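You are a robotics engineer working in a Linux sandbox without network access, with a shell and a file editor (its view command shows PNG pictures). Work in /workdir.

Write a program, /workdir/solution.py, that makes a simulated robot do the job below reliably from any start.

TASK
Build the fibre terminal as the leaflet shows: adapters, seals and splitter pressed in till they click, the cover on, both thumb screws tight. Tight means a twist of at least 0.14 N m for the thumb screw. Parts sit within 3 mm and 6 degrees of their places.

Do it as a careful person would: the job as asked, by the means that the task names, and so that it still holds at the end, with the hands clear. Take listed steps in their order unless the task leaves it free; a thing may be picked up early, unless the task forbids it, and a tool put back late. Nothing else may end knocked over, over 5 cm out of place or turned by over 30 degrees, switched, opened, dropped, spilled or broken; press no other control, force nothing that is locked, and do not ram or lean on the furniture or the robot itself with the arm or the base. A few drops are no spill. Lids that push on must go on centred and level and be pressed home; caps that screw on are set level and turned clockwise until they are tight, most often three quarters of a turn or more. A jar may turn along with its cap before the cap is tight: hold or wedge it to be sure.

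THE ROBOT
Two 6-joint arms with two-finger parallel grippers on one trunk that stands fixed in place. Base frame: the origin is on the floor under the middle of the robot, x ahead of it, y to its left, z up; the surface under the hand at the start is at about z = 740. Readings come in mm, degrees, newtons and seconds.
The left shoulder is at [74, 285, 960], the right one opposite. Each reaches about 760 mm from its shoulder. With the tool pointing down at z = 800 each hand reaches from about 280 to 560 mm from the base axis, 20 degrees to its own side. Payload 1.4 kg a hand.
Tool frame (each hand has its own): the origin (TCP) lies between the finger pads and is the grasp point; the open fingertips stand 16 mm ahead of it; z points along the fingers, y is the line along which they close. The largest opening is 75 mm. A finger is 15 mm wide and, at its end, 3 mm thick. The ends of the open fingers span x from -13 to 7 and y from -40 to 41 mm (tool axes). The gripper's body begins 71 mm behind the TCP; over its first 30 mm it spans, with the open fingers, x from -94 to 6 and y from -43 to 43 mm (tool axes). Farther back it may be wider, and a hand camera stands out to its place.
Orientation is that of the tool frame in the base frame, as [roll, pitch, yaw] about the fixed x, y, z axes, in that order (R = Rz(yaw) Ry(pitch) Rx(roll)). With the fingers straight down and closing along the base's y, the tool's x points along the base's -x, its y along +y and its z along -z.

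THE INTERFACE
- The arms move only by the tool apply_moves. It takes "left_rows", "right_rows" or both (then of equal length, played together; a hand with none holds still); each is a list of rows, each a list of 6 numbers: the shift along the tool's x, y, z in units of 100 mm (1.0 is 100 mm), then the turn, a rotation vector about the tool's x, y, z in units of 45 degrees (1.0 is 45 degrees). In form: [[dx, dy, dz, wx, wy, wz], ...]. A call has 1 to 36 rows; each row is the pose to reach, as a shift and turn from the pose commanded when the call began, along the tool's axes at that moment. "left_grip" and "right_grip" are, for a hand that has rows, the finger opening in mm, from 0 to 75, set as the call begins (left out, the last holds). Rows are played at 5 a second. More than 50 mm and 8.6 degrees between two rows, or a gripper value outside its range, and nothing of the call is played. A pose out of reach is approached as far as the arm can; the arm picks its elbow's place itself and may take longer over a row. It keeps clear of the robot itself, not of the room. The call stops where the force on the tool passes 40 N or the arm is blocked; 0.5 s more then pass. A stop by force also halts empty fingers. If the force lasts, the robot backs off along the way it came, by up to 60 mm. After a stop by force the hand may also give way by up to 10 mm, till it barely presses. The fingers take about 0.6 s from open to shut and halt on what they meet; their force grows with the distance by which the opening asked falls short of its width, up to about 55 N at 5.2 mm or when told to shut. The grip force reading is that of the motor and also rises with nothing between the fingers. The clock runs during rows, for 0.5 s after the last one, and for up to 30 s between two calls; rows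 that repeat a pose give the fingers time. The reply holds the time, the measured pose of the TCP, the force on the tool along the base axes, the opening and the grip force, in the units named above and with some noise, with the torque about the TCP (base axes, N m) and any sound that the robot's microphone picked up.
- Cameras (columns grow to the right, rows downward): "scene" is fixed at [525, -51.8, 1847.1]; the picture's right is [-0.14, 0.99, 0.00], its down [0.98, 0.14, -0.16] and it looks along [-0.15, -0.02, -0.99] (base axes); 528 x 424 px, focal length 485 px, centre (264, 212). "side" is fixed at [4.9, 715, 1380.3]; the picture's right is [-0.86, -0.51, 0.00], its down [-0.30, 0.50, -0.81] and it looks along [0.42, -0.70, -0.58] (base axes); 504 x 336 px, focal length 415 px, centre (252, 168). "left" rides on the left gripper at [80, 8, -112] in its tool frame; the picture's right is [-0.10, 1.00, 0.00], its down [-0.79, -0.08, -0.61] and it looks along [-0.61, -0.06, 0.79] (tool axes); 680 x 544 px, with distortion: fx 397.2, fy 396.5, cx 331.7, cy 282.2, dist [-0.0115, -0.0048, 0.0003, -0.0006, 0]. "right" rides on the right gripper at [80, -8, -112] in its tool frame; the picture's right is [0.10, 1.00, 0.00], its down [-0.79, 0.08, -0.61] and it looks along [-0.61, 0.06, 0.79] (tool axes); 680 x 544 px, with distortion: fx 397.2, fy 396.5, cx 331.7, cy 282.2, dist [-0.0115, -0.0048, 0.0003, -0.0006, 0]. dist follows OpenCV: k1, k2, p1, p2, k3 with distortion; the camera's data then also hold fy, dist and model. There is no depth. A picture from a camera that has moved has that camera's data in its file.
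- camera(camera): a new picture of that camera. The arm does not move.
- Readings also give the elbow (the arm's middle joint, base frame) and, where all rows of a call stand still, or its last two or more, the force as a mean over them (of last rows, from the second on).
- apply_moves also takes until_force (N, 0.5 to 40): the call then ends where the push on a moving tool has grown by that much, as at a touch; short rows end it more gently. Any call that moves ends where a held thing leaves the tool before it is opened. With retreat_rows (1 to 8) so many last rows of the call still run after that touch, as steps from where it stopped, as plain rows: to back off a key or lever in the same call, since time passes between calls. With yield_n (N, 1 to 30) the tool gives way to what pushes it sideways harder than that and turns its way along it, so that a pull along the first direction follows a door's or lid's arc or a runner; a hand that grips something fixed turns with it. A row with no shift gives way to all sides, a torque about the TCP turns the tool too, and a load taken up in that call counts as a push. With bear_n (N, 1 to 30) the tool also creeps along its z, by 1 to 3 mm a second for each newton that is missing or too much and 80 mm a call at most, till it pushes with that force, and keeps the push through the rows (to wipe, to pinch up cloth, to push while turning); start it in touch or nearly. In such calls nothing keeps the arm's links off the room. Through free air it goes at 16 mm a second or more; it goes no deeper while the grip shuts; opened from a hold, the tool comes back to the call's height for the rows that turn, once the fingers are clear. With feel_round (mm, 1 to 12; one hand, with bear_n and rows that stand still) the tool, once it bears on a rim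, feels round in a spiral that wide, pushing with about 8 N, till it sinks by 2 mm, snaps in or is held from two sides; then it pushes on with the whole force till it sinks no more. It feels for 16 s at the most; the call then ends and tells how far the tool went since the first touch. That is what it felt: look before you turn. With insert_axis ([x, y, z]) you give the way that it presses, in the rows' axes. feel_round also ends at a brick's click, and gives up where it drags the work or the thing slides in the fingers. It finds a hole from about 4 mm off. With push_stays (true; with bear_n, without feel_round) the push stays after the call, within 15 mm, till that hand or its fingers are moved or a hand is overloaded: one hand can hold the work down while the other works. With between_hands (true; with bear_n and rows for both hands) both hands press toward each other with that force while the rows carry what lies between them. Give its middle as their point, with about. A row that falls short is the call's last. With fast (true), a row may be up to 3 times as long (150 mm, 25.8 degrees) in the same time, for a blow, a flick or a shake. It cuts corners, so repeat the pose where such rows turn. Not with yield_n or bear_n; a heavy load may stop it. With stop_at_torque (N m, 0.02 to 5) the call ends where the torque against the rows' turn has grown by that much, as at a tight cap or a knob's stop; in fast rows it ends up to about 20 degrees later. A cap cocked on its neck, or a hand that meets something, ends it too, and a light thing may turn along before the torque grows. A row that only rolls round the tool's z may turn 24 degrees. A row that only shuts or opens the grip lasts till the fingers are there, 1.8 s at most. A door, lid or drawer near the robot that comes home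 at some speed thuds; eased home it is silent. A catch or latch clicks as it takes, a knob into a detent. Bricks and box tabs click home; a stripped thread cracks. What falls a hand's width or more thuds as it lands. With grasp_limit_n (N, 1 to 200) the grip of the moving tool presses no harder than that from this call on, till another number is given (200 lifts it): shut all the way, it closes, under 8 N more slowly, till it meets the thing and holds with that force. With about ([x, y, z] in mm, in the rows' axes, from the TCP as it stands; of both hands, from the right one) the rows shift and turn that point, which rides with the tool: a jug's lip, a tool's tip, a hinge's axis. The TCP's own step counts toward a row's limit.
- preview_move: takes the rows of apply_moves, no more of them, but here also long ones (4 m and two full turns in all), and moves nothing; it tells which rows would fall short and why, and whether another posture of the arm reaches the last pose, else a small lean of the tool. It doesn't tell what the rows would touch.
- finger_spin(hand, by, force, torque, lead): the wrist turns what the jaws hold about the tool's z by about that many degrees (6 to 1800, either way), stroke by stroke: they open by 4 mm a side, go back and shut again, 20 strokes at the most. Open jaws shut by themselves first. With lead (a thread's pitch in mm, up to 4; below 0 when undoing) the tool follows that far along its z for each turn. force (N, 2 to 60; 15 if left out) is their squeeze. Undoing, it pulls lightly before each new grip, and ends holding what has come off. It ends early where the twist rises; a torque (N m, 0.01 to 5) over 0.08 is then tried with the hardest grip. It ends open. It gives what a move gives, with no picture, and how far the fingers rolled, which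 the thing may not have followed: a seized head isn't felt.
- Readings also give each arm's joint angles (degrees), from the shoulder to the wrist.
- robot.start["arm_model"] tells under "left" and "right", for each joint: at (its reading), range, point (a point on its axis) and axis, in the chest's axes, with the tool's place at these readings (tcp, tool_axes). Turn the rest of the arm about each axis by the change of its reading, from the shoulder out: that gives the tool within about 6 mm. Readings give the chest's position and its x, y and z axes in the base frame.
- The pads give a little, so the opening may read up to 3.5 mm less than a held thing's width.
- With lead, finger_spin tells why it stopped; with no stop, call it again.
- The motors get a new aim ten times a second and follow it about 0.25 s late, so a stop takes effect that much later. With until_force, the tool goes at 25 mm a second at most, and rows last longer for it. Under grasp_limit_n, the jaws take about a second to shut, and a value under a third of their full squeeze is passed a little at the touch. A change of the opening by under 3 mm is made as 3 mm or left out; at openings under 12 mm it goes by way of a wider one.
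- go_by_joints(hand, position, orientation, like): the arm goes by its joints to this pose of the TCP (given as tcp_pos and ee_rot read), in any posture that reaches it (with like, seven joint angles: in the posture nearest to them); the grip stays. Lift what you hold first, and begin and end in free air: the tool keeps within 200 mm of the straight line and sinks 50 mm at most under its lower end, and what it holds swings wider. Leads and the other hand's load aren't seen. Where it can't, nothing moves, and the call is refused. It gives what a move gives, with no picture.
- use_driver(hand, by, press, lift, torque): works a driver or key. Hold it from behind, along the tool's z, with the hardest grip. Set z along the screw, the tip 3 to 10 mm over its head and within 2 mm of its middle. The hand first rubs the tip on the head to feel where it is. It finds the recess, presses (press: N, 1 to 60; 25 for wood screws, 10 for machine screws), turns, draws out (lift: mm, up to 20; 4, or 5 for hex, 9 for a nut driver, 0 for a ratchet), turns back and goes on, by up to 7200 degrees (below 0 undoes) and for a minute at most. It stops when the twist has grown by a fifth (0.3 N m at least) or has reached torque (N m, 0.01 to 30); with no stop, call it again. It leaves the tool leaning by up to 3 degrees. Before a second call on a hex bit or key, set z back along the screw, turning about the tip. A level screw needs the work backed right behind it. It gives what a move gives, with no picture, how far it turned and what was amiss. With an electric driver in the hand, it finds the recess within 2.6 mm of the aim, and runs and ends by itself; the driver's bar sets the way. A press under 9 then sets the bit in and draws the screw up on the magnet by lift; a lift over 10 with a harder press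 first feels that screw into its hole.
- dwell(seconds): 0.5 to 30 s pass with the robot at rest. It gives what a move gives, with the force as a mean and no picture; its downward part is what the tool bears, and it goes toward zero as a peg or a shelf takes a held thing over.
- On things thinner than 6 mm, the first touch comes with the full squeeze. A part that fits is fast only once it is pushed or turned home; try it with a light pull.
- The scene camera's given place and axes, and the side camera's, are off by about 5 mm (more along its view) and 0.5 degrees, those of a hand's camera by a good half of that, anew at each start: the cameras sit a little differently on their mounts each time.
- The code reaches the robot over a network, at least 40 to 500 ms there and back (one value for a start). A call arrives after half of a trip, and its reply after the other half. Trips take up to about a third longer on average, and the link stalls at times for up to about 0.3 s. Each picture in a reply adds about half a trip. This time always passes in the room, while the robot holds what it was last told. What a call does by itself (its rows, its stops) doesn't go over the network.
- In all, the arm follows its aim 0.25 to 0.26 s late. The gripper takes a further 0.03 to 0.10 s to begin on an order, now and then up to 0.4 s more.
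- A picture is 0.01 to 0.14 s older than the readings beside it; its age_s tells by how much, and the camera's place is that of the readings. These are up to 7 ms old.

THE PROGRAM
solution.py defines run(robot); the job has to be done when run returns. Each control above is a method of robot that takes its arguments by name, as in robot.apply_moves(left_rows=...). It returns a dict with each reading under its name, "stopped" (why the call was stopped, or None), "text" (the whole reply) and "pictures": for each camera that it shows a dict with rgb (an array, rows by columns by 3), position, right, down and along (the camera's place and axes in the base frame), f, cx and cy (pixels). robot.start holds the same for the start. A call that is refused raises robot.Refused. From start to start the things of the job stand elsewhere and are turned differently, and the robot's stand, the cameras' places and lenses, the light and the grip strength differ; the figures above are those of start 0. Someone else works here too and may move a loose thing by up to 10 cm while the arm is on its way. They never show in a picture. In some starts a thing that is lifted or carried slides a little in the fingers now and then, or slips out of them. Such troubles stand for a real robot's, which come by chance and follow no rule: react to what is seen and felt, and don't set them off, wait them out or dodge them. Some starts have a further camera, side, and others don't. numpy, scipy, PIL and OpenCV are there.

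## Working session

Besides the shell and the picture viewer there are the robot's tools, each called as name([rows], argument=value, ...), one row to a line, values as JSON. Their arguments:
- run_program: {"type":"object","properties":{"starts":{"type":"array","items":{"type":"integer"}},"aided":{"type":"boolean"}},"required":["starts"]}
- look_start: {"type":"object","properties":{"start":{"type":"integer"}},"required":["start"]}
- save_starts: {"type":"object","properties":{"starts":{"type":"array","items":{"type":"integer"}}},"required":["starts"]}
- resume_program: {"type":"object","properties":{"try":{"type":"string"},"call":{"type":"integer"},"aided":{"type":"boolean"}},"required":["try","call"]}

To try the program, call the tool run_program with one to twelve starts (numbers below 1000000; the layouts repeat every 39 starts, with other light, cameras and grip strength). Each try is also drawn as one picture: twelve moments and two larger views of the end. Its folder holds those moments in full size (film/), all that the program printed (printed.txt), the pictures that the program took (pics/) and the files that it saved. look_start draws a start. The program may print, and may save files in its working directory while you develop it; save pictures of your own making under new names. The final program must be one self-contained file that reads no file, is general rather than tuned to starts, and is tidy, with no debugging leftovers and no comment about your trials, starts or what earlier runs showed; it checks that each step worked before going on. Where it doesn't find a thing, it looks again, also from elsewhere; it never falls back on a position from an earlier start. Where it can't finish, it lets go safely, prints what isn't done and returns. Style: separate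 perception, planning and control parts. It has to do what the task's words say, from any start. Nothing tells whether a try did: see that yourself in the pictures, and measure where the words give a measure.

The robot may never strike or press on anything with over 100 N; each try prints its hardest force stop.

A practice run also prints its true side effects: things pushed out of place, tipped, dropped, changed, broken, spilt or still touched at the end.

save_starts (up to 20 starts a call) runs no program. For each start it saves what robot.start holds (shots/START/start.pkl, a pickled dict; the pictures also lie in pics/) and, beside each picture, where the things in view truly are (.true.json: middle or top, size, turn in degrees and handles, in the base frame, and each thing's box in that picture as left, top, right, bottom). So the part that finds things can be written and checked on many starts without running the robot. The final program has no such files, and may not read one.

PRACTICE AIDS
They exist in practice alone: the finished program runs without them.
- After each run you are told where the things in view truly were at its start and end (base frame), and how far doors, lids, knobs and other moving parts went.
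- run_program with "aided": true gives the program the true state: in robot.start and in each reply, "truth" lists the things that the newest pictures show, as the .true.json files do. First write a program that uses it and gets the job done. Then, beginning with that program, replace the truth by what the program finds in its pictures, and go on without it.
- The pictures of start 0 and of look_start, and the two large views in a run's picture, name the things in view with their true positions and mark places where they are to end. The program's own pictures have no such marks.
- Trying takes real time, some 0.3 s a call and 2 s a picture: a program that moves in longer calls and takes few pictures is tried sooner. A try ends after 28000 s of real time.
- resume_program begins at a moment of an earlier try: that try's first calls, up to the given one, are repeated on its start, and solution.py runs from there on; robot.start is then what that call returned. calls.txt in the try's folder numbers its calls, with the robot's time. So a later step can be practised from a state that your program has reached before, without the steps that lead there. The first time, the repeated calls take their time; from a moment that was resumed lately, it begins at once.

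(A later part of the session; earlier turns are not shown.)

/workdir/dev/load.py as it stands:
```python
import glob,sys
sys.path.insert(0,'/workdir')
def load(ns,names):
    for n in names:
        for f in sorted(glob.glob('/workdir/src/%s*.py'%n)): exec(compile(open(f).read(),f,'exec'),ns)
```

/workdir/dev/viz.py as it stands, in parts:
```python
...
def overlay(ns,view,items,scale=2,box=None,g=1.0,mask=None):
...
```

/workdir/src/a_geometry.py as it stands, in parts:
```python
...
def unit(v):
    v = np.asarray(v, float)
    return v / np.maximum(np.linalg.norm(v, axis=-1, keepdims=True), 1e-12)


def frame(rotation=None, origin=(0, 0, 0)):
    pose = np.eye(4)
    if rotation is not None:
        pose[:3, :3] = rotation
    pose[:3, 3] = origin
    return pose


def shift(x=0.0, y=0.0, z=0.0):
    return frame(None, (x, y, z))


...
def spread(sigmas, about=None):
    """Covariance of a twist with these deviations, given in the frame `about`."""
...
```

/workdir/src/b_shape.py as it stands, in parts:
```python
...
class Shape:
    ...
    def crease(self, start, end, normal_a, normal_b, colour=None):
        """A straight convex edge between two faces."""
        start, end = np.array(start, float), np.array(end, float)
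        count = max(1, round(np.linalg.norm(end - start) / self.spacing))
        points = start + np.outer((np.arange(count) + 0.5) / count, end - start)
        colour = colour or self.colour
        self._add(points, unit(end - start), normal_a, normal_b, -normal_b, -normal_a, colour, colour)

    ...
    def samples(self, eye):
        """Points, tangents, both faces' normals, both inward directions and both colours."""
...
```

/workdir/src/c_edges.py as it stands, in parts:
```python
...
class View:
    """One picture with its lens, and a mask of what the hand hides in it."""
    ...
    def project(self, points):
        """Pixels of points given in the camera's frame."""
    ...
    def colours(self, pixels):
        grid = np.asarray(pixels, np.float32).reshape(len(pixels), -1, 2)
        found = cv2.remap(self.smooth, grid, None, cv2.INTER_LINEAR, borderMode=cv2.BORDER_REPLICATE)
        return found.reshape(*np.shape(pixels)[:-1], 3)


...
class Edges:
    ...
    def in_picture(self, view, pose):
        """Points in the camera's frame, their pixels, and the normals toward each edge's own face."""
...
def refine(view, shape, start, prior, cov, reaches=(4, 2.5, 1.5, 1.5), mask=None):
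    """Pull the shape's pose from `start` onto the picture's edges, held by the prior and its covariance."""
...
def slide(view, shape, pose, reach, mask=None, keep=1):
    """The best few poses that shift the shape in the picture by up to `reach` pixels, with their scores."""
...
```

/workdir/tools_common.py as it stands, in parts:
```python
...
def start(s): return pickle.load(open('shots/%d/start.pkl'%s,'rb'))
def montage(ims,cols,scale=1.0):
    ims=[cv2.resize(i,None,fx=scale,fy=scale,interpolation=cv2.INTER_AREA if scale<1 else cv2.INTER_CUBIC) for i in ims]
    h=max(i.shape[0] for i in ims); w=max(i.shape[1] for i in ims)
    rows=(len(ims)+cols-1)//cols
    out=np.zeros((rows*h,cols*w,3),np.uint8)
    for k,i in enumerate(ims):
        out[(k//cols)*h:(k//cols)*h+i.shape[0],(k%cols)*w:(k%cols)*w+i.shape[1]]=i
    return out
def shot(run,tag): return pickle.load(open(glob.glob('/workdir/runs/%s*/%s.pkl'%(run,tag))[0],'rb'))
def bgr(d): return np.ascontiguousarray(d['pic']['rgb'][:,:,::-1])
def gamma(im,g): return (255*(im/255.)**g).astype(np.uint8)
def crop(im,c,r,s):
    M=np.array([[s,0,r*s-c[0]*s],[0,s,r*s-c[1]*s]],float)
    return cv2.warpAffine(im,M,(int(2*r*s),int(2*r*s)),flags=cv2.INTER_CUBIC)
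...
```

```bash
cd /workdir; python -c "
from tools_common import *
ims=[bgr(shot('009_start12','case_left_%d'%k)) for k in (0,3,5)]+[bgr(shot('009_start18','case_right_%d'%k)) for k in (0,3)]+[bgr(shot('009_start18','fing_right_27'))]
cv2.imwrite('tmp/a.png',montage(ims,3,1.0))
"; cat tmp/c2.py; cat tmp/f1.py
```

```text
import sys; sys.path.insert(0,'/workdir/dev')
from load import load; load(globals(),['a_','b_','c_'])
from viz import *
obs={'caseR11':dict(pp=(374,181),pm=(296,391),pin=(343,324),ring=(377,229),fpp=(253,187),fpm=(309,201),fmm=(275,314),fmp=(232,304),tpp=(205,50),tpm=(573,168)),
'caseR9':dict(pp=(528,198),ring=(507,245),fpp=(383,213),fpm=(439,221),fmm=(394,333),fmp=(353,326),tpp=(368,92)),
'caseR10':dict(ring=(391,285),pin=(289,290),fmp=(260,165),fpp=(419,173),fpm=(416,229),fmm=(264,222),tmp=(100,134),tpp=(581,158),bmp=(135,107),bpp=(541,135)),
'caseR7':dict(pm=(85,319),pp=(350,333),ring=(289,321),fmp=(146,210),fpp=(300,219),fpm=(298,269),fmm=(157,261),tpp=(428,217),bpp=(415,186),bmp=(22,156)),
'caseR4':dict(pp=(406,135),ring=(307,133),pin=(157,99),fpm=(340,38),tpm=(407,302)),
'caseL3':dict(pp=(286,264),pm=(583,252),pin=(485,209),ring=(357,197),fpm=(347,256),fpp=(347,300),tpm=(185,101),bpm=(205,72),tpp=(256,360)),
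'caseL5':dict(pp=(294,237),pm=(571,211),pin=(484,172),ring=(359,164),fpm=(347,200),fpp=(347,231),fmm=(483,188),tpm=(185,143),bpm=(189,61),tpp=(265,289),tmp=(548,262))}
names=['H','px','pz','nx','ny','nz','rx','ry','rz','fx','fy0','fy1','fz'];x0=[37,68,37,-20,-15,18,35,-15,10,38,20,48,9]
def pts(v):
    d=dict(zip(names,v));P=dict(pp=(d['px'],0,d['pz']),pm=(-d['px'],0,d['pz']),pin=(d['nx'],d['ny'],d['nz']),ring=(d['rx'],d['ry'],d['rz']))
    for a,sx in (('p',1),('m',-1)):
        for b,sy in (('p',1),('m',-1)):
            P['t'+a+b]=(95*sx,70*sy,d['H']);P['b'+a+b]=(95*sx,70*sy,0);P['f'+a+b]=(d['fx']*sx,d['fy1'] if sy>0 else d['fy0'],d['fz'])
    return P
C=planar(476,-23,740,175);V={t:View(shot('006',t)['pic']) for t in obs};G={t:inverse(V[t].pose)@C for t in obs}
def res(x):
    P=pts(x[:13]);r=[]
    for k,t in enumerate(obs):
        T=G[t]@from_twist(x[13+6*k:19+6*k])
        for n,u in obs[t].items(): r+=list(V[t].project(carry(T,P[n]))-u)
    return np.array(r)
s=least_squares(res,np.r_[x0,np.zeros(42)],loss='soft_l1');print(dict(zip(names,s.x.round(1))),np.std(s.fun))
poses={t:G[t]@from_twist(s.x[13+6*k:19+6*k]) for k,t in enumerate(obs)}
for t in obs: print(t,np.round(to_twist(C@inverse(poses[t])@frame(V[t].pose[:3,:3].T)@shift(*-V[t].pose[:3,3]))[3:],1),np.round((C@inverse(poses[t]))[:3,3]-V[t].pose[:3,3],1))
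pickle.dump(poses,open('tmp/casepose.pkl','wb'))
H=s.x[0]
ims=[ortho(globals(),V['caseL3'],poses['caseL3'],H,-60,100,-80,-50,10),ortho(globals(),V['caseR4'],poses['caseR4'],H,-60,100,-80,-50,10),ortho(globals(),V['caseR10'],poses['caseR10'],H,-80,80,55,80,10),ortho(globals(),V['caseR4'],poses['caseR4'],10,-40,100,-35,5,10)]
cv2.imwrite('tmp/a.png',montage(ims,1))
import sys; sys.path.insert(0,'/workdir/dev')
from load import load; load(globals(),['a_','b_','c_'])
from viz import *
def toolpose(r,h): return frame(Rotation.from_euler('xyz',r[h+'_ee_rot'],degrees=True).as_matrix(),r[h+'_tcp_pos'])
for h in ('left','right'):
    A=np.array([to_twist(inverse(toolpose(start(s),h))@View(start(s)['pictures'][h]).pose) for s in range(40)])
    print(h,A.mean(0).round(3),A.std(0).round(3)); M=from_twist(A.mean(0)); print(M.round(4))
    v=View(start(0)['pictures'][h])
    for P in ([6,37.5,16],[6,-37.5,16],[-6,37.5,16],[6,37.5,-58],[6,-37.5,-58],[0,0,0],[0,0,16],[0,0,40]): print(P,v.project(carry(inverse(M),P)).round(1))
ims=[]
for t in ('g6r','g2r'):
    im=gamma(bgr(shot('007',t)),0.5); ims.append(im[180:544,100:640])
ims.append(gamma(bgr(shot('006','seal2')),0.5)[180:544])
im=montage(ims,2,1.45)
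cv2.imwrite('tmp/a.png',im)
```

View /workdir/tmp/a.png

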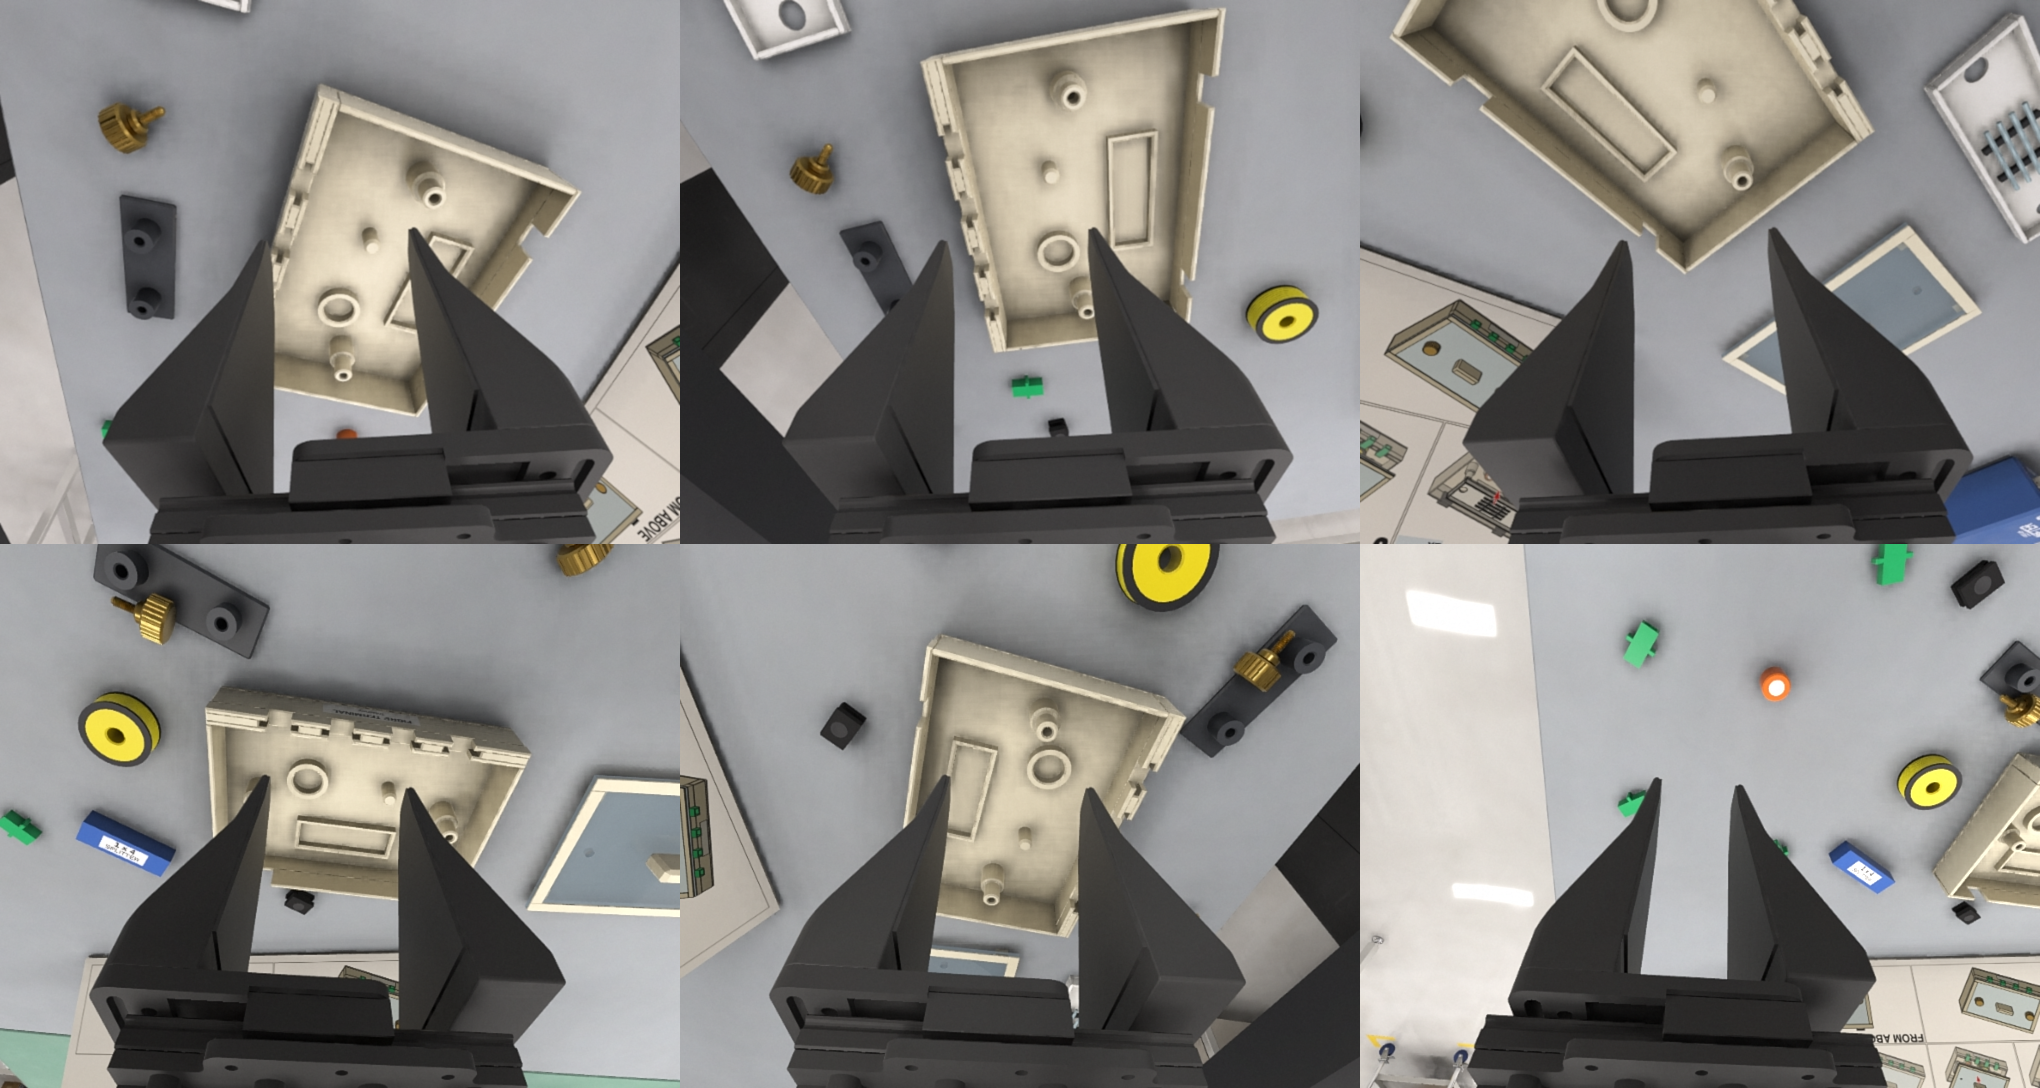

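```bash
cd /workdir; python -c "
from tools_common import *
a=bgr(shot('009_start18','case_right_0'));b=bgr(shot('009_start12','case_left_3'));c=bgr(shot('006','caseL3'));d=bgr(shot('006','caseR4'))
ims=[crop(a,(330,200),70,5),crop(b,(390,95),50,7),crop(b,(290,200),70,5),crop(c,(300,200),100,3.5),crop(d,(300,260),100,3.5),crop(d,(380,130),70,5)]
cv2.imwrite('tmp/a.png',montage(ims,3,0.95))
"
```

```text
(no output)
```

View /workdir/tmp/a.png

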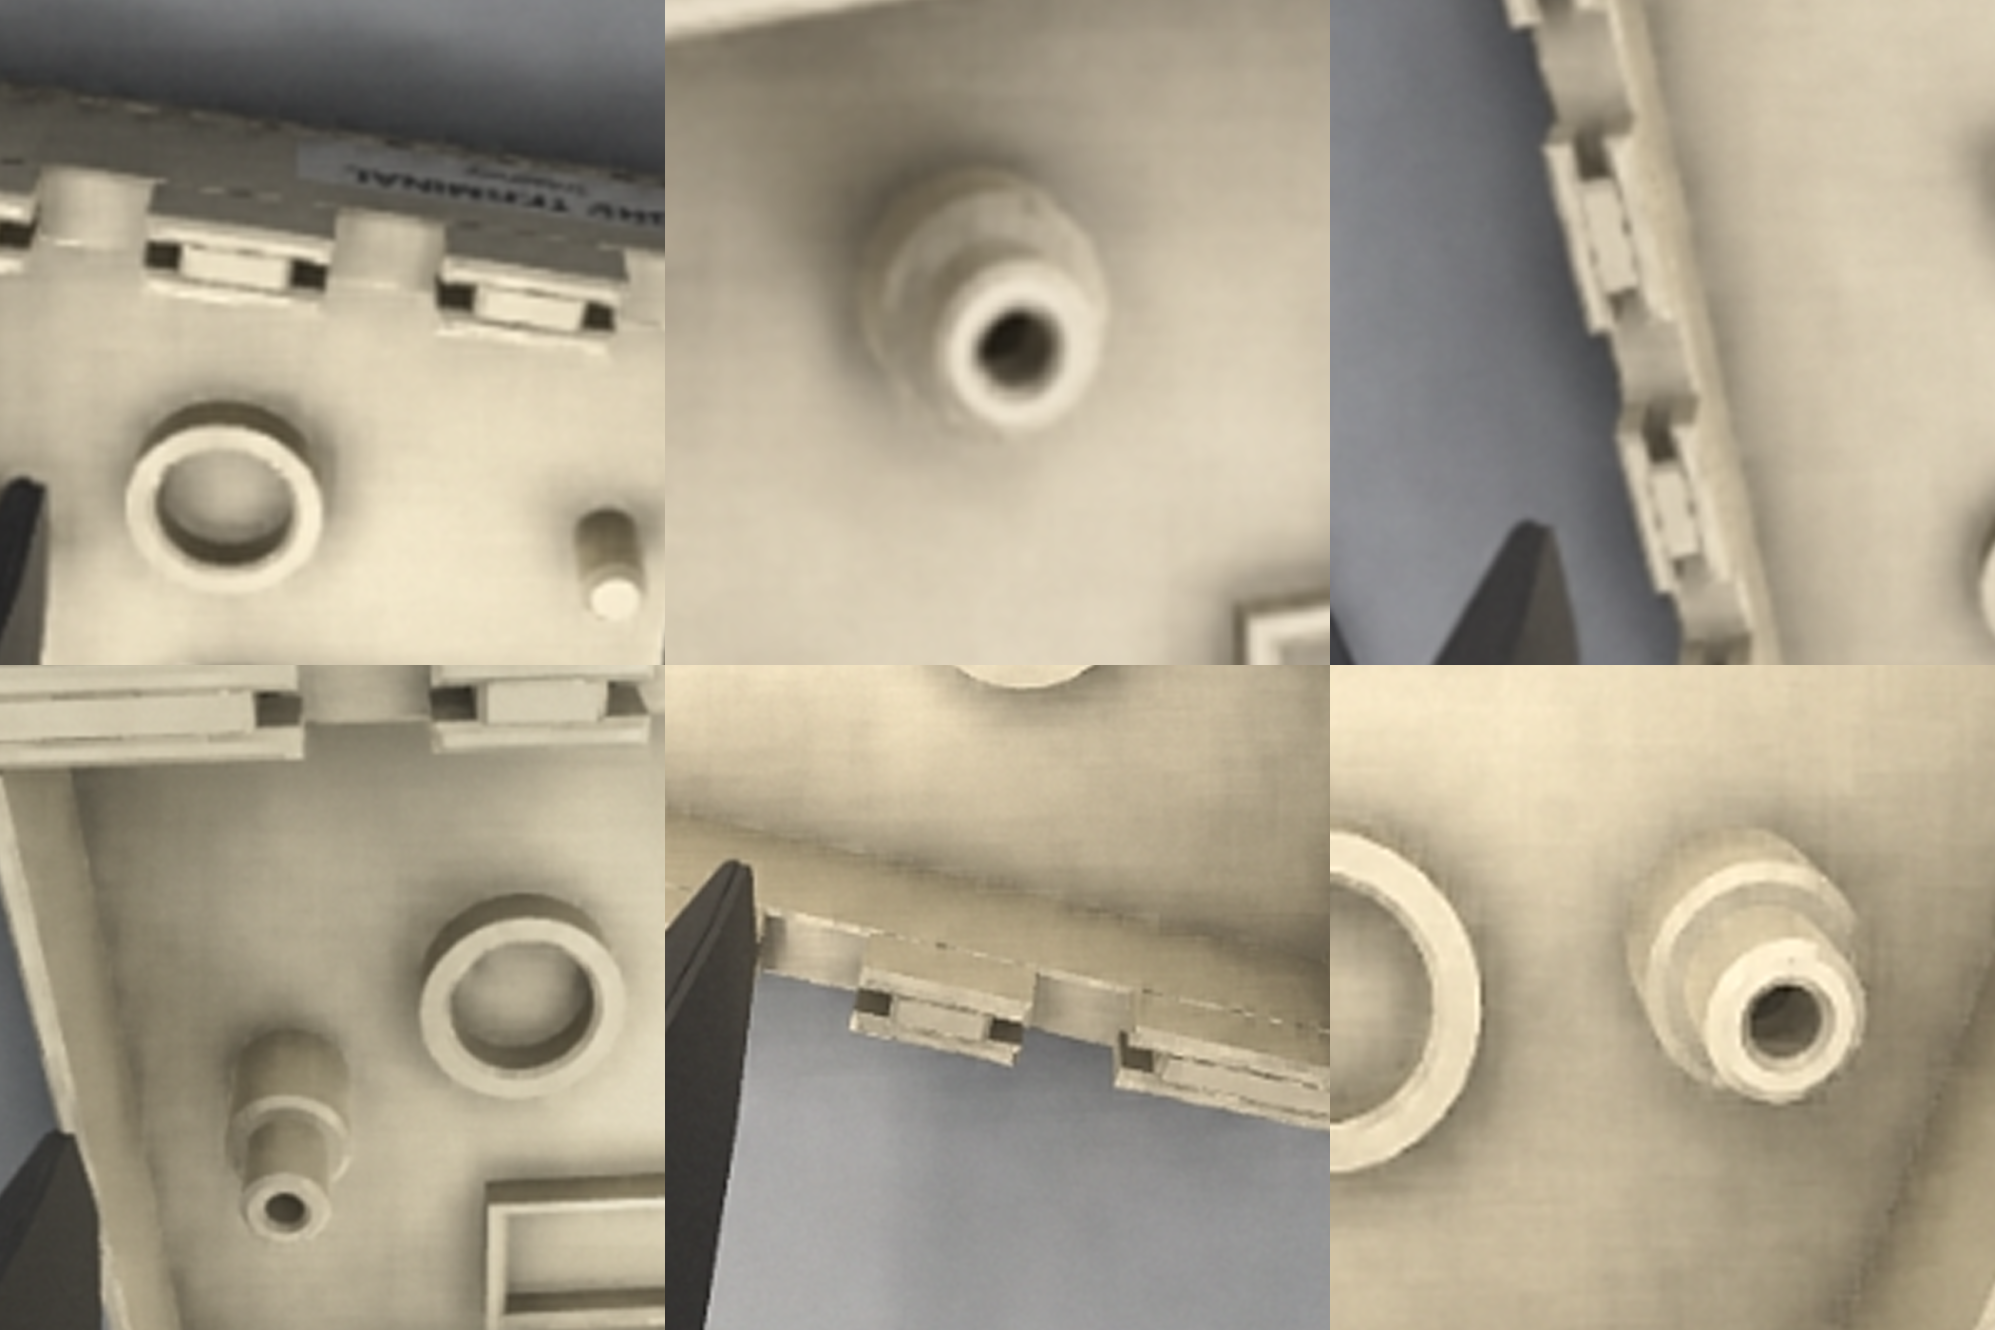

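```bash
cd /workdir; python -c "
from tools_common import *
ims=[]
for r,t,cs in (('009_start18','fing_right_75',[(232,232),(440,250)]),('009_start18','fing_right_0',[(338,250)]),('009_start1','fing_left_50',[(262,255),(418,245)]),('009_start1','fing_left_13',[(335,250)])):
    d=shot(r,t);print(d['read'][d['hand']+'_grip_width'])
    for c in cs: ims.append(crop(gamma(bgr(d),0.6),c,30,10))
cv2.imwrite('tmp/a.png',montage(ims,3,0.8))
for s in (12,18,1,33,19,30):
  print([shot('009_start%d/'%s if 0 else '009_start%d'%s,'fing_%s_%d'%(h,w))['read'][h+'_grip_width'] for h in ('left','right') for w in (75,50,27,13,0)])
"; ls runs
```

```text
75.0
0.0
50.0
12.9
[74.9, 50.0, 26.9, 12.9, 0.0, 74.9, 50.0, 26.9, 12.9, 0.0]
[75.0, 50.0, 27.0, 12.9, 0.0, 75.0, 50.0, 27.0, 12.9, 0.0]
[75.0, 50.0, 27.0, 12.9, 0.0, 75.0, 50.0, 27.0, 12.9, 0.0]
[75.1, 50.0, 26.9, 12.9, 0.0, 75.1, 50.0, 26.9, 12.9, 0.0]
[75.0, 50.0, 27.0, 13.0, 0.0, 75.0, 50.0, 27.0, 13.0, 0.0]
[75.0, 50.1, 27.0, 12.9, 0.0, 75.0, 50.1, 27.0, 12.9, 0.0]
002_start1
004_start0
005_start0
006_start0
007_start0
008_start0
008_start1
008_start2
009_start1
009_start12
009_start18
009_start19
009_start30
009_start33
```

View /workdir/tmp/a.png

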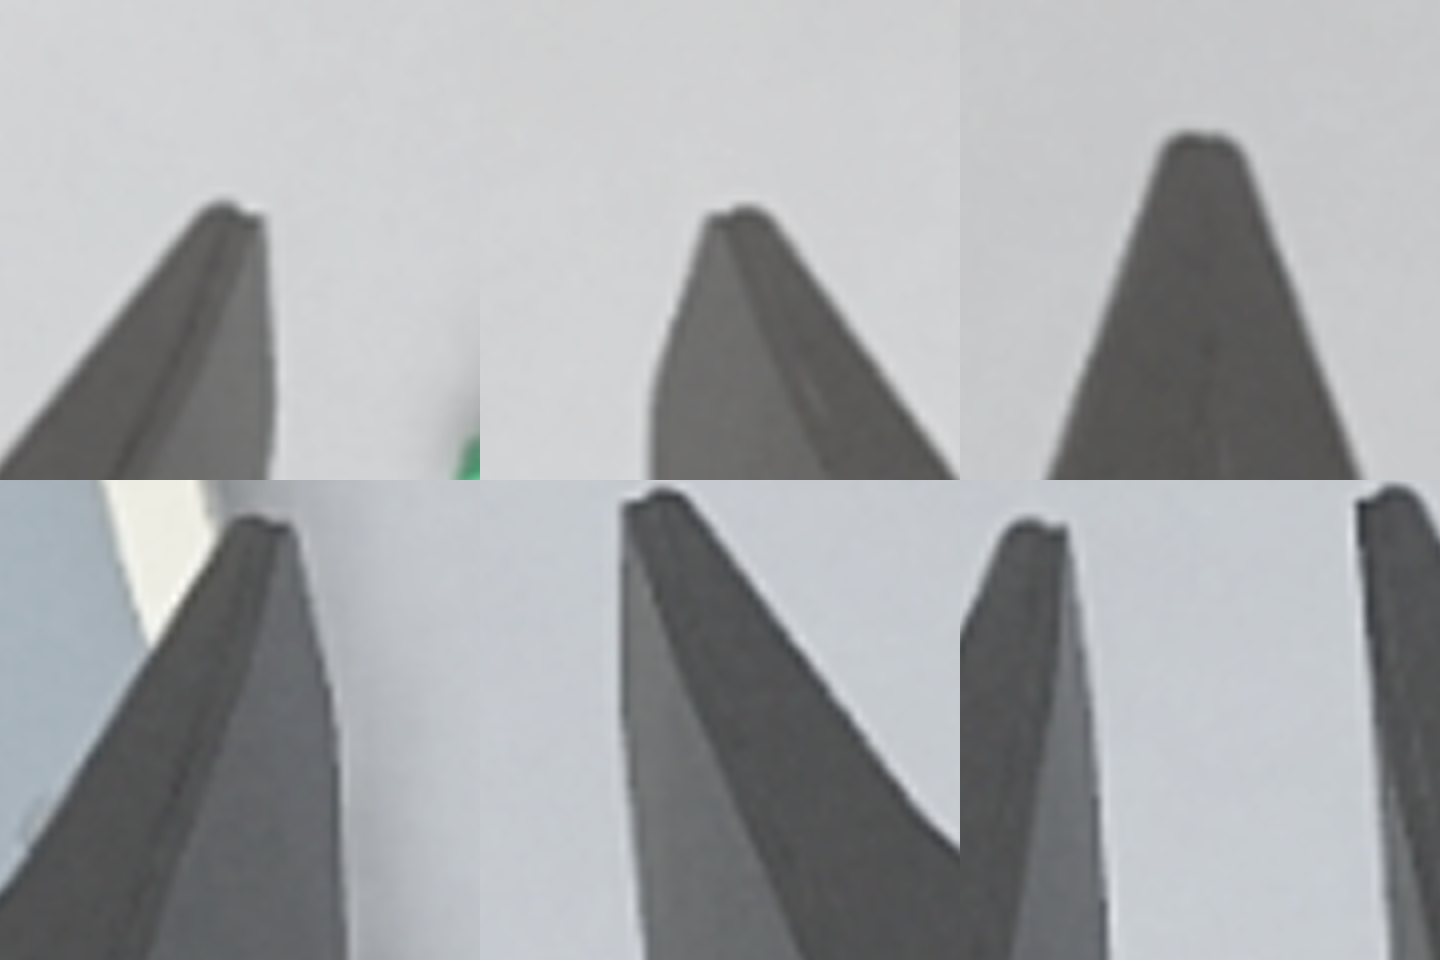

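```bash
cd /workdir; python - <<'E'
s=open('tools_common.py').read()
s=s.replace("def shot(run,tag): return pickle.load(open(glob.glob('/workdir/runs/%s*/%s.pkl'%(run,tag))[0],'rb'))","def shot(run,tag): return pickle.load(open((glob.glob('/workdir/runs/%s/%s.pkl'%(run,tag))+glob.glob('/workdir/runs/%s*/%s.pkl'%(run,tag)))[0],'rb'))")
open('tools_common.py','w').write(s)
E
cat > dev/pfit.py <<'E'
import numpy as np, builtins
class Replay:
    def __init__(s): s.log=[];s.k=None
    def __call__(s,x):
        if s.k is None: s.log.append(builtins.round(x)); return s.log[-1]
        s.k+=1; return s.log[s.k-1]
def pfit(ns,build,params,free,items,reaches=(3,2,1.5,1.5),sig=1.5):
    """items: list of dict(pose,prior,cov,shots=[(view,arg)]); the shots of an item share its pose"""
    carry,from_twist,inverse,to_twist=ns['carry'],ns['from_twist'],ns['inverse'],ns['to_twist']
    params=dict(params);p0=dict(params);sig=np.array([sig.get(k,sig['*']) if isinstance(sig,dict) else sig for k in free])
    for reach in reaches:
        H=np.diag(1/sig**2);g=np.array([(p0[k]-params[k]) for k in free])/sig**2;allm=[];cache={};back=[]
        for it in items:
            T=it['pose'];eye=inverse(T)[:3,3];Js=[];Bs=[];ws=[];os_=[];q=[]
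            for v,arg in it['shots']:
                if arg not in cache:
                    rp=Replay();ns['round']=rp;sh=build(params,arg);alts=[]
                    for k in free:
                        rp.k=0;p=dict(params);p[k]+=0.02;alts.append(build(p,arg))
                    del ns['round'];cache[arg]=sh,alts
                sh,alts=cache[arg]
                e=ns['visible_edges'](v,sh,T)
                if len(e.points)<12: continue
                pts,px,n=e.in_picture(v,T)
                off,st=ns['match_edges'](v,px,n,e.contrast,reach)
                ws.append(st**2/(1+(off/(0.35*reach))**2)/0.7**2);os_.append(off);q+=list(np.minimum(st/0.5,1)*np.exp(-0.5*(off/0.8)**2))
                rp=Replay();ns['round']=rp;sh.samples(eye);J=[]
                for a in alts:
                    rp.k=0;P=a.samples(eye)[0][e.index];J.append(np.sum((v.project(carry(T,P))-px)*n,1)/0.02)
                del ns['round']
                Js.append(np.array(J).T);Bs.append(ns['edge_jacobian'](v,T,e,pts,n));allm+=list(off[st>0.3])
            it['q']=np.mean(q) if q else 0
            if not Js: continue
            J=np.vstack(Js);B=np.vstack(Bs);w=np.concatenate(ws);off=np.concatenate(os_);bel=np.linalg.inv(it['cov'])
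            BB=B.T@(B*w[:,None])+bel;JB=J.T@(B*w[:,None]);gb=B.T@(w*off)-bel@to_twist(inverse(it['prior'])@T)
            H+=J.T@(J*w[:,None])-JB@np.linalg.solve(BB,JB.T);g+=J.T@(w*off)-JB@np.linalg.solve(BB,gb);back.append((it,BB,JB,gb))
        d=np.linalg.solve(H,g)
        for it,BB,JB,gb in back: it['pose']=it['pose']@from_twist(np.linalg.solve(BB,gb-JB.T@d));it['post']=np.linalg.inv(BB)
        for k,x in zip(free,d): params[k]+=x
        print('reach',reach,'quality %.3f'%np.mean([it['q'] for it in items]),'mad %.3f'%np.median(np.abs(allm)),'step %.2f'%np.abs(d).max())
    sd=np.sqrt(np.diag(np.linalg.inv(H)))
    print(' '.join('%s=%.2f(%.2f)'%(k,params[k],s) for k,s in zip(free,sd)))
    return params
E
cat > tmp/f2.py <<'E'
import sys; sys.path.insert(0,'/workdir/dev')
from load import load; load(globals(),['a_','b_','c_'])
from viz import *
from pfit import pfit
def toolpose(r,h): return frame(Rotation.from_euler('xyz',r[h+'_ee_rot'],degrees=True).as_matrix(),r[h+'_tcp_pos'])
MOUNT={}
for h in ('left','right'):
    A=np.array([to_twist(inverse(toolpose(start(s),h))@View(start(s)['pictures'][h]).pose) for s in range(40)])
    MOUNT[h]=from_twist(A.mean(0));print(h,A.mean(0).round(3),A.std(0).round(3))
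# triangulate the silhouettes in planes through the camera that hold the tool's y axis
for run,h in (('009_start18','right'),('009_start18','left'),('009_start30','right')):
  M=MOUNT[h];print(run,h)
  for zz in (15,13,10,6,2,-2,-6,-10,-15,-20,-25,-30,-35,-40,-45):
    row=[]
    for w in (75,50,27,13):
        v=View(shot(run,'fing_%s_%d'%(h,w))['pic'])
        ys=np.arange(-75,75,0.05);P=np.c_[np.full(len(ys),6),ys,np.full(len(ys),zz)]
        g=v.colours(v.project(carry(inverse(M),P))[None])[0].mean(1);dark=g<85
        e=ys[1:][dark[1:]!=dark[:-1]]
        row.append(e[[0,1,-2,-1]].round(1) if len(e)>=4 else None)
    print(zz,*row)
E
python tmp/f2.py
```

```text
left [  79.907    7.891 -111.979  -28.456  -31.376   91.767] [0.569 0.586 0.203 0.06  0.061 0.051]
right [  79.906   -7.617 -111.589  -30.569  -27.724   81.097] [1.01  1.086 0.204 0.066 0.055 0.055]
009_start18 right
15 None None None None
13 None None None None
10 [-37.1 -34.8  39.6  41.5] [-24.9 -22.6  27.3  29.2] [-13.6 -11.6  16.3  18. ] [-6.8 -4.7  9.1 11.2]
6 [-37.8 -33.7  37.4  42.2] [-25.7 -21.9  25.6  30.1] [-14.4 -11.2  15.   18.7] [-7.6 -4.4  8.3 12. ]
2 [-38.6 -32.8  35.9  42.9] [-26.4 -21.4  24.4  30.7] [-15.3 -11.1  14.3  19.4] [-17.  -16.2   7.8  12.7]
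-2 [-39.3 -31.9  34.4  43.6] [-27.1 -16.6  23.4  31.5] [-21.5 -17.6  13.5  20.1] [-21.6 -17.5   7.2  13.3]
-6 [-40.  -31.2  33.   44.3] [-27.9 -20.4  22.4  32.1] [-23.5 -21.6  12.8  20.8] [-23.7 -21.4   6.7  14.1]
-10 [-40.8 -30.7  32.2  45. ] [-28.6 -20.1  21.7  32.8] [-17.4 -10.9  12.4  21.5] [-10.6  -4.7   6.5  14.7]
-15 [-41.7 -30.1  31.1  45.9] [-29.6 -20.   20.9  33.7] [-18.3 -10.8  11.8  22.4] [-11.5  -4.9   6.   15.6]
-20 [-43.5 -29.4  29.9  49.9] [-31.4 -19.7  45.1  50.4] [-20.1 -10.8  44.3  49.9] [-13.3  -5.1  44.1  50.2]
-25 [-45.7 -28.8  28.7  53.4] [-33.5 -19.3  50.9  53.9] [-22.2 -10.7  51.2  53.4] [-15.4  -5.2  50.8  53.8]
-30 [-47.8 -28.2  54.5  56.4] [-35.6 -19.   54.4  56.9] [-24.4 -10.6  54.9  56.2] [-17.5  -5.4  54.3  56.4]
-35 [-49.9 -27.7  26.8  54.1] [-37.7 -18.8  17.9  41.8] [-26.5 -10.7   9.7  30.4] [-19.6  -5.6   4.6  23.6]
-40 [-52.  -27.3  25.9  55.9] [-39.8 -18.6  74.   74.7] [-28.6 -10.8  73.   74.6] [-21.8  -5.8  73.   74.6]
-45 [-54.1 -26.8  58.   68.9] [-41.9 -18.4  45.9  69. ] [-30.7 -10.9  72.5  72.9] [-23.9  -6.1  27.7  68.6]
009_start18 left
15 [-39.9 -34.9  40.5  45.2] [-26.8 -22.4  28.1  32.2] [-15.1 -10.9  16.5  20.3] [-7.8 -4.   9.4 12.9]
13 [-40.3 -34.1  40.   45.6] [-27.2 -21.9  27.7  32.5] [-15.4 -10.6  16.4  20.6] [-8.1 -3.9  9.4 13.3]
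10 [-40.8 -33.2  39.1  46.2] [-27.7 -21.2  27.2  33.1] [-16.  -10.2  16.2  21.2] [-8.7 -3.6  9.4 13.9]
6 [-41.6 -31.8  38.2  46.9] [-28.7 -20.2  26.6  33.8] [-16.7  -9.6  15.9  21.9] [-9.4 -3.2  9.4 14.5]
2 [-42.3 -30.6  37.3  47.6] [-29.3 -19.4  26.   34.5] [-17.5  -9.   15.8  22.5] [-10.1  -2.8   9.4  15.3]
-2 [-43.  -29.6  36.5  48.3] [-30.1 -18.6  25.7  35.2] [-18.3  -8.7  15.5  23.3] [-10.9  -2.6   9.4  16. ]
-6 [-43.8 -28.8  36.   49. ] [-30.9 -18.1  25.4  36. ] [-19.2  -8.3  15.4  24. ] [-11.6  -2.3   9.3  16.7]
-10 [-45.  -28.1  35.4  50.2] [-32.  -17.5  25.   37.1] [-19.9  -8.   15.3  25.2] [-12.7  -2.2   9.4  17.8]
-15 [-46.9 -27.1  34.7  52.3] [-34.  -16.8  24.5  39.2] [-22.1  -7.4  15.   27.2] [-14.9  -1.8   9.3  19.9]
-20 [-49.1 -26.1  34.   54.5] [-36.2 -16.1  23.9  41.3] [-24.3  -7.1  14.8  29.3] [-16.8  -1.5   9.2  22. ]
-25 [-51.2 -25.1  33.3  56.6] [-38.3 -15.6  23.6  43.4] [-26.4  -6.6  14.6  31.4] [-19.1  -1.3   9.2  24. ]
-30 [-53.4 -24.3  32.7  58.7] [-40.4 -15.   23.3  45.5] [-28.5  -6.4  14.6  33.5] [-21.2  -1.1   9.4  26.2]
-35 [-55.3 -23.6  32.1  60.8] [-42.3 -14.5  22.9  47.7] [-30.4  -6.1  14.6  35.6] [-23.1  -1.    9.5  28.2]
-40 [-57.5 -22.7  31.4  62.9] [-44.5 -13.9  22.6  49.8] [-32.6  -5.8  14.5  37.7] [-25.3  -0.9   9.6  30.4]
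-45 [-59.6 -21.8  30.9  64.9] [-46.7 -13.4  22.4  51.7] [-34.7  -5.5  14.4  39.7] [-27.4  -0.8   9.7  32.4]
009_start30 right
15 [-43.5 -39.1  35.4  40.7] [-30.7 -26.8  23.2  27.7] [-19.  -15.3  11.8  16. ] [-11.9  -8.3   4.9   8.8]
13 [-43.8 -38.6  34.7  41. ] [-31.  -26.5  22.7  28.1] [-19.3 -15.2  11.5  16.3] [-12.2  -8.3   4.7   9.2]
10 [-44.4 -37.8  33.7  41.6] [-31.5 -26.   21.9  28.7] [-19.8 -15.   11.   16.9] [-12.7  -8.2   4.5   9.7]
6 [-45.1 -36.9  32.4  42.3] [-32.2 -25.4  20.9  29.4] [-20.5 -14.9  10.4  17.7] [-13.4  -8.2   4.   10.5]
2 [-45.8 -35.9  31.1  43. ] [-32.9 -24.8  20.1  30.2] [-21.2 -14.6   9.8  18.4] [-14.1  -8.2   3.5  11.2]
-2 [-46.4 -35.3  30.3  43.7] [-33.6 -24.5  19.5  31. ] [-21.9 -14.4   9.5  19.2] [-14.7  -8.2   3.2  12. ]
-6 [-47.1 -34.8  29.5  44.5] [-34.3 -24.2  18.9  31.8] [-22.6 -14.3   9.1  19.9] [-15.4  -8.3   3.1  12.7]
-10 [-48.3 -34.2  66.1  72.1] [-35.4 -23.7  66.1  72.1] [-23.6 -14.1  65.9  72.2] [-16.5  -8.2  66.   72.2]
-15 [-50.3 -33.4  61.7  64.6] [-37.5 -23.3  61.7  64.6] [-25.8 -13.9  61.6  64.6] [-18.6  -8.1  61.6  64.7]
-20 [-52.4 -32.7  58.9  60. ] [-39.5 -22.8  58.9  60. ] [-27.8 -13.7  58.8  60.1] [-20.6  -8.1  58.8  60.1]
-25 [-54.4 -32.   25.9  52.3] [-41.6 -22.4  16.3  39.4] [-29.9 -13.6   7.5  27.5] [-22.7  -8.2   2.2  20.4]
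-30 [-56.5 -31.4  25.   54.4] [-43.7 -22.1  15.7  41.6] [-31.9 -13.6   7.3  29.7] [-24.8  -8.4   2.   22.5]
-35 [-58.6 -30.8  60.2  66.3] [-45.8 -21.8  60.1  66.3] [-34.  -13.5  60.1  66.3] [-26.9  -8.4  60.1  66.3]
-40 [-60.6 -30.2  23.4  58.8] [-47.8 -21.5  14.6  45.8] [-36.  -13.4   6.7  34. ] [-28.9  -8.5   1.8  26.8]
-45 [-62.6 -29.6  22.5  60.9] [-49.8 -21.2  14.2  48. ] [-38.  -13.4   6.4  41.4] [-30.9  -8.7  35.9  41.4]
```

```bash
cd /workdir; cat > tmp/f3.py <<'E'
import sys; sys.path.insert(0,'/workdir/dev')
from load import load; load(globals(),['a_','b_','c_'])
from viz import *
from pfit import pfit
MOUNT={'left':from_twist([79.9,7.9,-112,-28.456,-31.376,91.767]),'right':from_twist([79.9,-7.6,-111.6,-30.569,-27.724,81.097])}
P0=dict(pad=0.8,x0=6,z0=16,t0=1.6,x1=6,z1=-9,t1=6,x2=6,t2=20,b0=-6,b1=-20,zb=0,b2=-50,zp=15.7)
def build(p,w):
    s=Shape((50,50,50),1.5)
    for side in (-1,1):
        y=lambda t:side*(w/2+t)
        out=[(p['x0'],y(p['t0']),p['z0']-0.7),(p['x1'],y(p['t1']),p['z1']),(p['x2'],y(p['t2']),-42)]
        for a,b in zip(out,out[1:]): s.crease(a,b,X,unit([-0.5,side,0.6]))
        s.spacing=0.25
        s.crease((p['x0'],y(0.2),p['z0']),(p['x0'],y(1.2),p['z0']),X,Z)
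        s.spacing=1.5
        back=[(p['b0'],y(-p['pad']),p['zp']),(p['b1'],y(-p['pad']),p['zb']),(p['b2'],y(-p['pad']),-42)]
        for a,b in zip(back,back[1:]): s.crease(a,b,-side*Y,unit([-1,0,1]))
        s.crease((p['x0']-1,y(-p['pad']),p['zp']),back[0],-side*Y,Z)
    return s
if __name__=='__main__':
  items=[]
  for s in (12,18,1,33,19,30):
    for h in MOUNT:
        items.append(dict(h=h,s=s,shots=[(View(shot('009_start%d'%s,'fing_%s_%d'%(h,w))['pic']),w) for w in (75,50,27)]))
  for s in range(40):
    for h in MOUNT: items.append(dict(h=h,s=s,shots=[(View(start(s)['pictures'][h]),75)]))
  sh=build(P0,75)
  for it in items:
    it['prior']=inverse(MOUNT[it['h']]);it['cov']=spread([3.5,3.5,3.5,0.4,0.4,0.4],MOUNT[it['h']])
    v=it['shots'][0][0];v.hidden[400:]=1
    gs=[shift(z=d)@it['prior'] for d in (-8,-4,0,4,8)]
    st=sorted([x for g in gs for x in slide(v,sh,g,30,keep=2)],key=lambda x:-x[0])[:3]
    fs=[]
    for _,T in st:
        T=frame(it['prior'][:3,:3],T[:3,3])
        fs.append(refine(v,sh,T,it['prior'],it['cov'],(8,6,4,3,2)))
    f=max(fs,key=lambda f:f.quality);it['pose']=f.pose
    for v,_ in it['shots']: v.hidden[400:]=1
  P=pfit(globals(),build,P0,list(P0),items,(4,3,2,2,1.5,1.5,1.5,1.5,1.5),4)
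  A=np.array([to_twist(inverse(MOUNT[it['h']])@inverse(it['pose'])) for it in items]);Q=np.array([it['q'] for it in items])
  print(Q.round(2));print(A[:12].round(2));print(A[Q>0.7].mean(0).round(2),A[Q>0.7].std(0).round(2),np.abs(A[Q>0.7]).max(0).round(2))
  pickle.dump({(it['s'],it['h']):inverse(it['pose']) for it in items[::-1]},open('tmp/mounts.pkl','wb'))
  for it in items[:12]:
    o=[i for i in items[12:] if (i['s'],i['h'])==(it['s'],it['h'])][0];print(to_twist(inverse(it['pose'])@o['pose']).round(2))
  ims=[overlay(globals(),v,[(build(P,w),it['pose'])],2,(100,180,580,420),0.6) for it in items[2:4] for v,w in it['shots'][:2]]
  cv2.imwrite('tmp/a.png',montage(ims,2))
E
time python tmp/f3.py
```

```text
reach 4 quality 0.779 mad 0.325 step 4.87
reach 3 quality 0.932 mad 0.143 step 0.75
reach 2 quality 0.952 mad 0.115 step 0.13
reach 2 quality 0.953 mad 0.111 step 0.05
reach 1.5 quality 0.953 mad 0.110 step 0.06
reach 1.5 quality 0.952 mad 0.107 step 0.03
reach 1.5 quality 0.952 mad 0.106 step 0.02
reach 1.5 quality 0.952 mad 0.106 step 0.01
reach 1.5 quality 0.952 mad 0.106 step 0.01
pad=-0.44(0.02) x0=6.07(0.37) z0=14.49(0.38) t0=3.06(0.03) x1=6.53(0.37) z1=-12.66(0.37) t1=7.43(0.03) x2=7.18(0.37) t2=19.00(0.17) b0=-5.64(0.37) b1=-18.84(0.41) zb=1.46(0.45) b2=-45.44(0.43) zp=16.14(0.37)
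[0.93 0.9  0.9  0.9  0.89 0.88 0.9  0.91 0.91 0.91 0.89 0.9  0.97 0.93
 0.95 0.94 0.97 0.95 0.97 0.97 0.98 0.97 0.97 0.95 0.94 0.93 0.96 0.97
 0.95 0.97 0.97 0.96 0.98 0.96 0.97 0.95 0.97 0.95 0.96 0.94 0.96 0.98
 0.95 0.96 0.96 0.92 0.95 0.95 0.97 0.96 0.96 0.93 0.94 0.96 0.97 0.95
 0.96 0.96 0.94 0.96 0.97 0.97 0.95 0.96 0.95 0.97 0.96 0.94 0.96 0.96
 0.97 0.95 0.95 0.97 0.96 0.97 0.97 0.97 0.96 0.96 0.96 0.96 0.96 0.95
 0.98 0.98 0.95 0.97 0.96 0.97 0.98 0.95]
[[-2.86 -1.47  4.64  0.19  0.13 -0.03]
 [-2.79 -0.84  3.21  0.23 -0.09  0.08]
 [-2.15  2.66  1.34  0.1  -0.16  0.17]
 [-1.45 -2.48 -0.62 -0.08 -0.31 -0.21]
 [ 0.65  1.24 -4.6   0.23  0.19 -0.13]
 [-0.71  3.42 -8.53  0.08  0.09 -0.01]
 [-0.72  0.84 -2.69  0.06  0.03  0.18]
 [ 0.65 -1.04 -1.88  0.09  0.03 -0.19]
 [ 1.8  -1.8  -0.14  0.07  0.21  0.04]
 [-0.04 -2.74  3.19  0.03 -0.1   0.09]
 [ 0.77  1.05 -0.43  0.1   0.18  0.2 ]
 [ 0.75  2.67 -0.47  0.04  0.26  0.15]]
[-0.31 -0.19  0.07  0.01  0.02  0.  ] [1.53 1.63 3.86 0.15 0.15 0.19] [3.75 3.88 9.43 0.47 0.46 0.58]
[ 0.08 -0.05 -0.2  -0.05  0.13 -0.09]
[ 0.1   0.02 -0.22  0.04  0.13  0.04]
[ 0.05 -0.02 -0.1  -0.01  0.13 -0.04]
[ 0.09  0.07 -0.21  0.1   0.11  0.15]
[ 0.06 -0.04 -0.1  -0.05  0.13 -0.09]
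[ 0.08  0.03 -0.23  0.07  0.1   0.11]
[ 0.06 -0.03 -0.05 -0.05  0.17 -0.06]
[ 0.06  0.03 -0.16  0.04  0.13  0.07]
[ 0.09 -0.04 -0.22 -0.08  0.11 -0.11]
[ 0.07  0.07 -0.24  0.13  0.07  0.18]
[ 0.07 -0.06 -0.18 -0.05  0.1  -0.11]
[ 0.06  0.03 -0.12  0.05  0.11  0.08]
real	0m13.184s
user	0m11.260s
sys	0m2.110s
```

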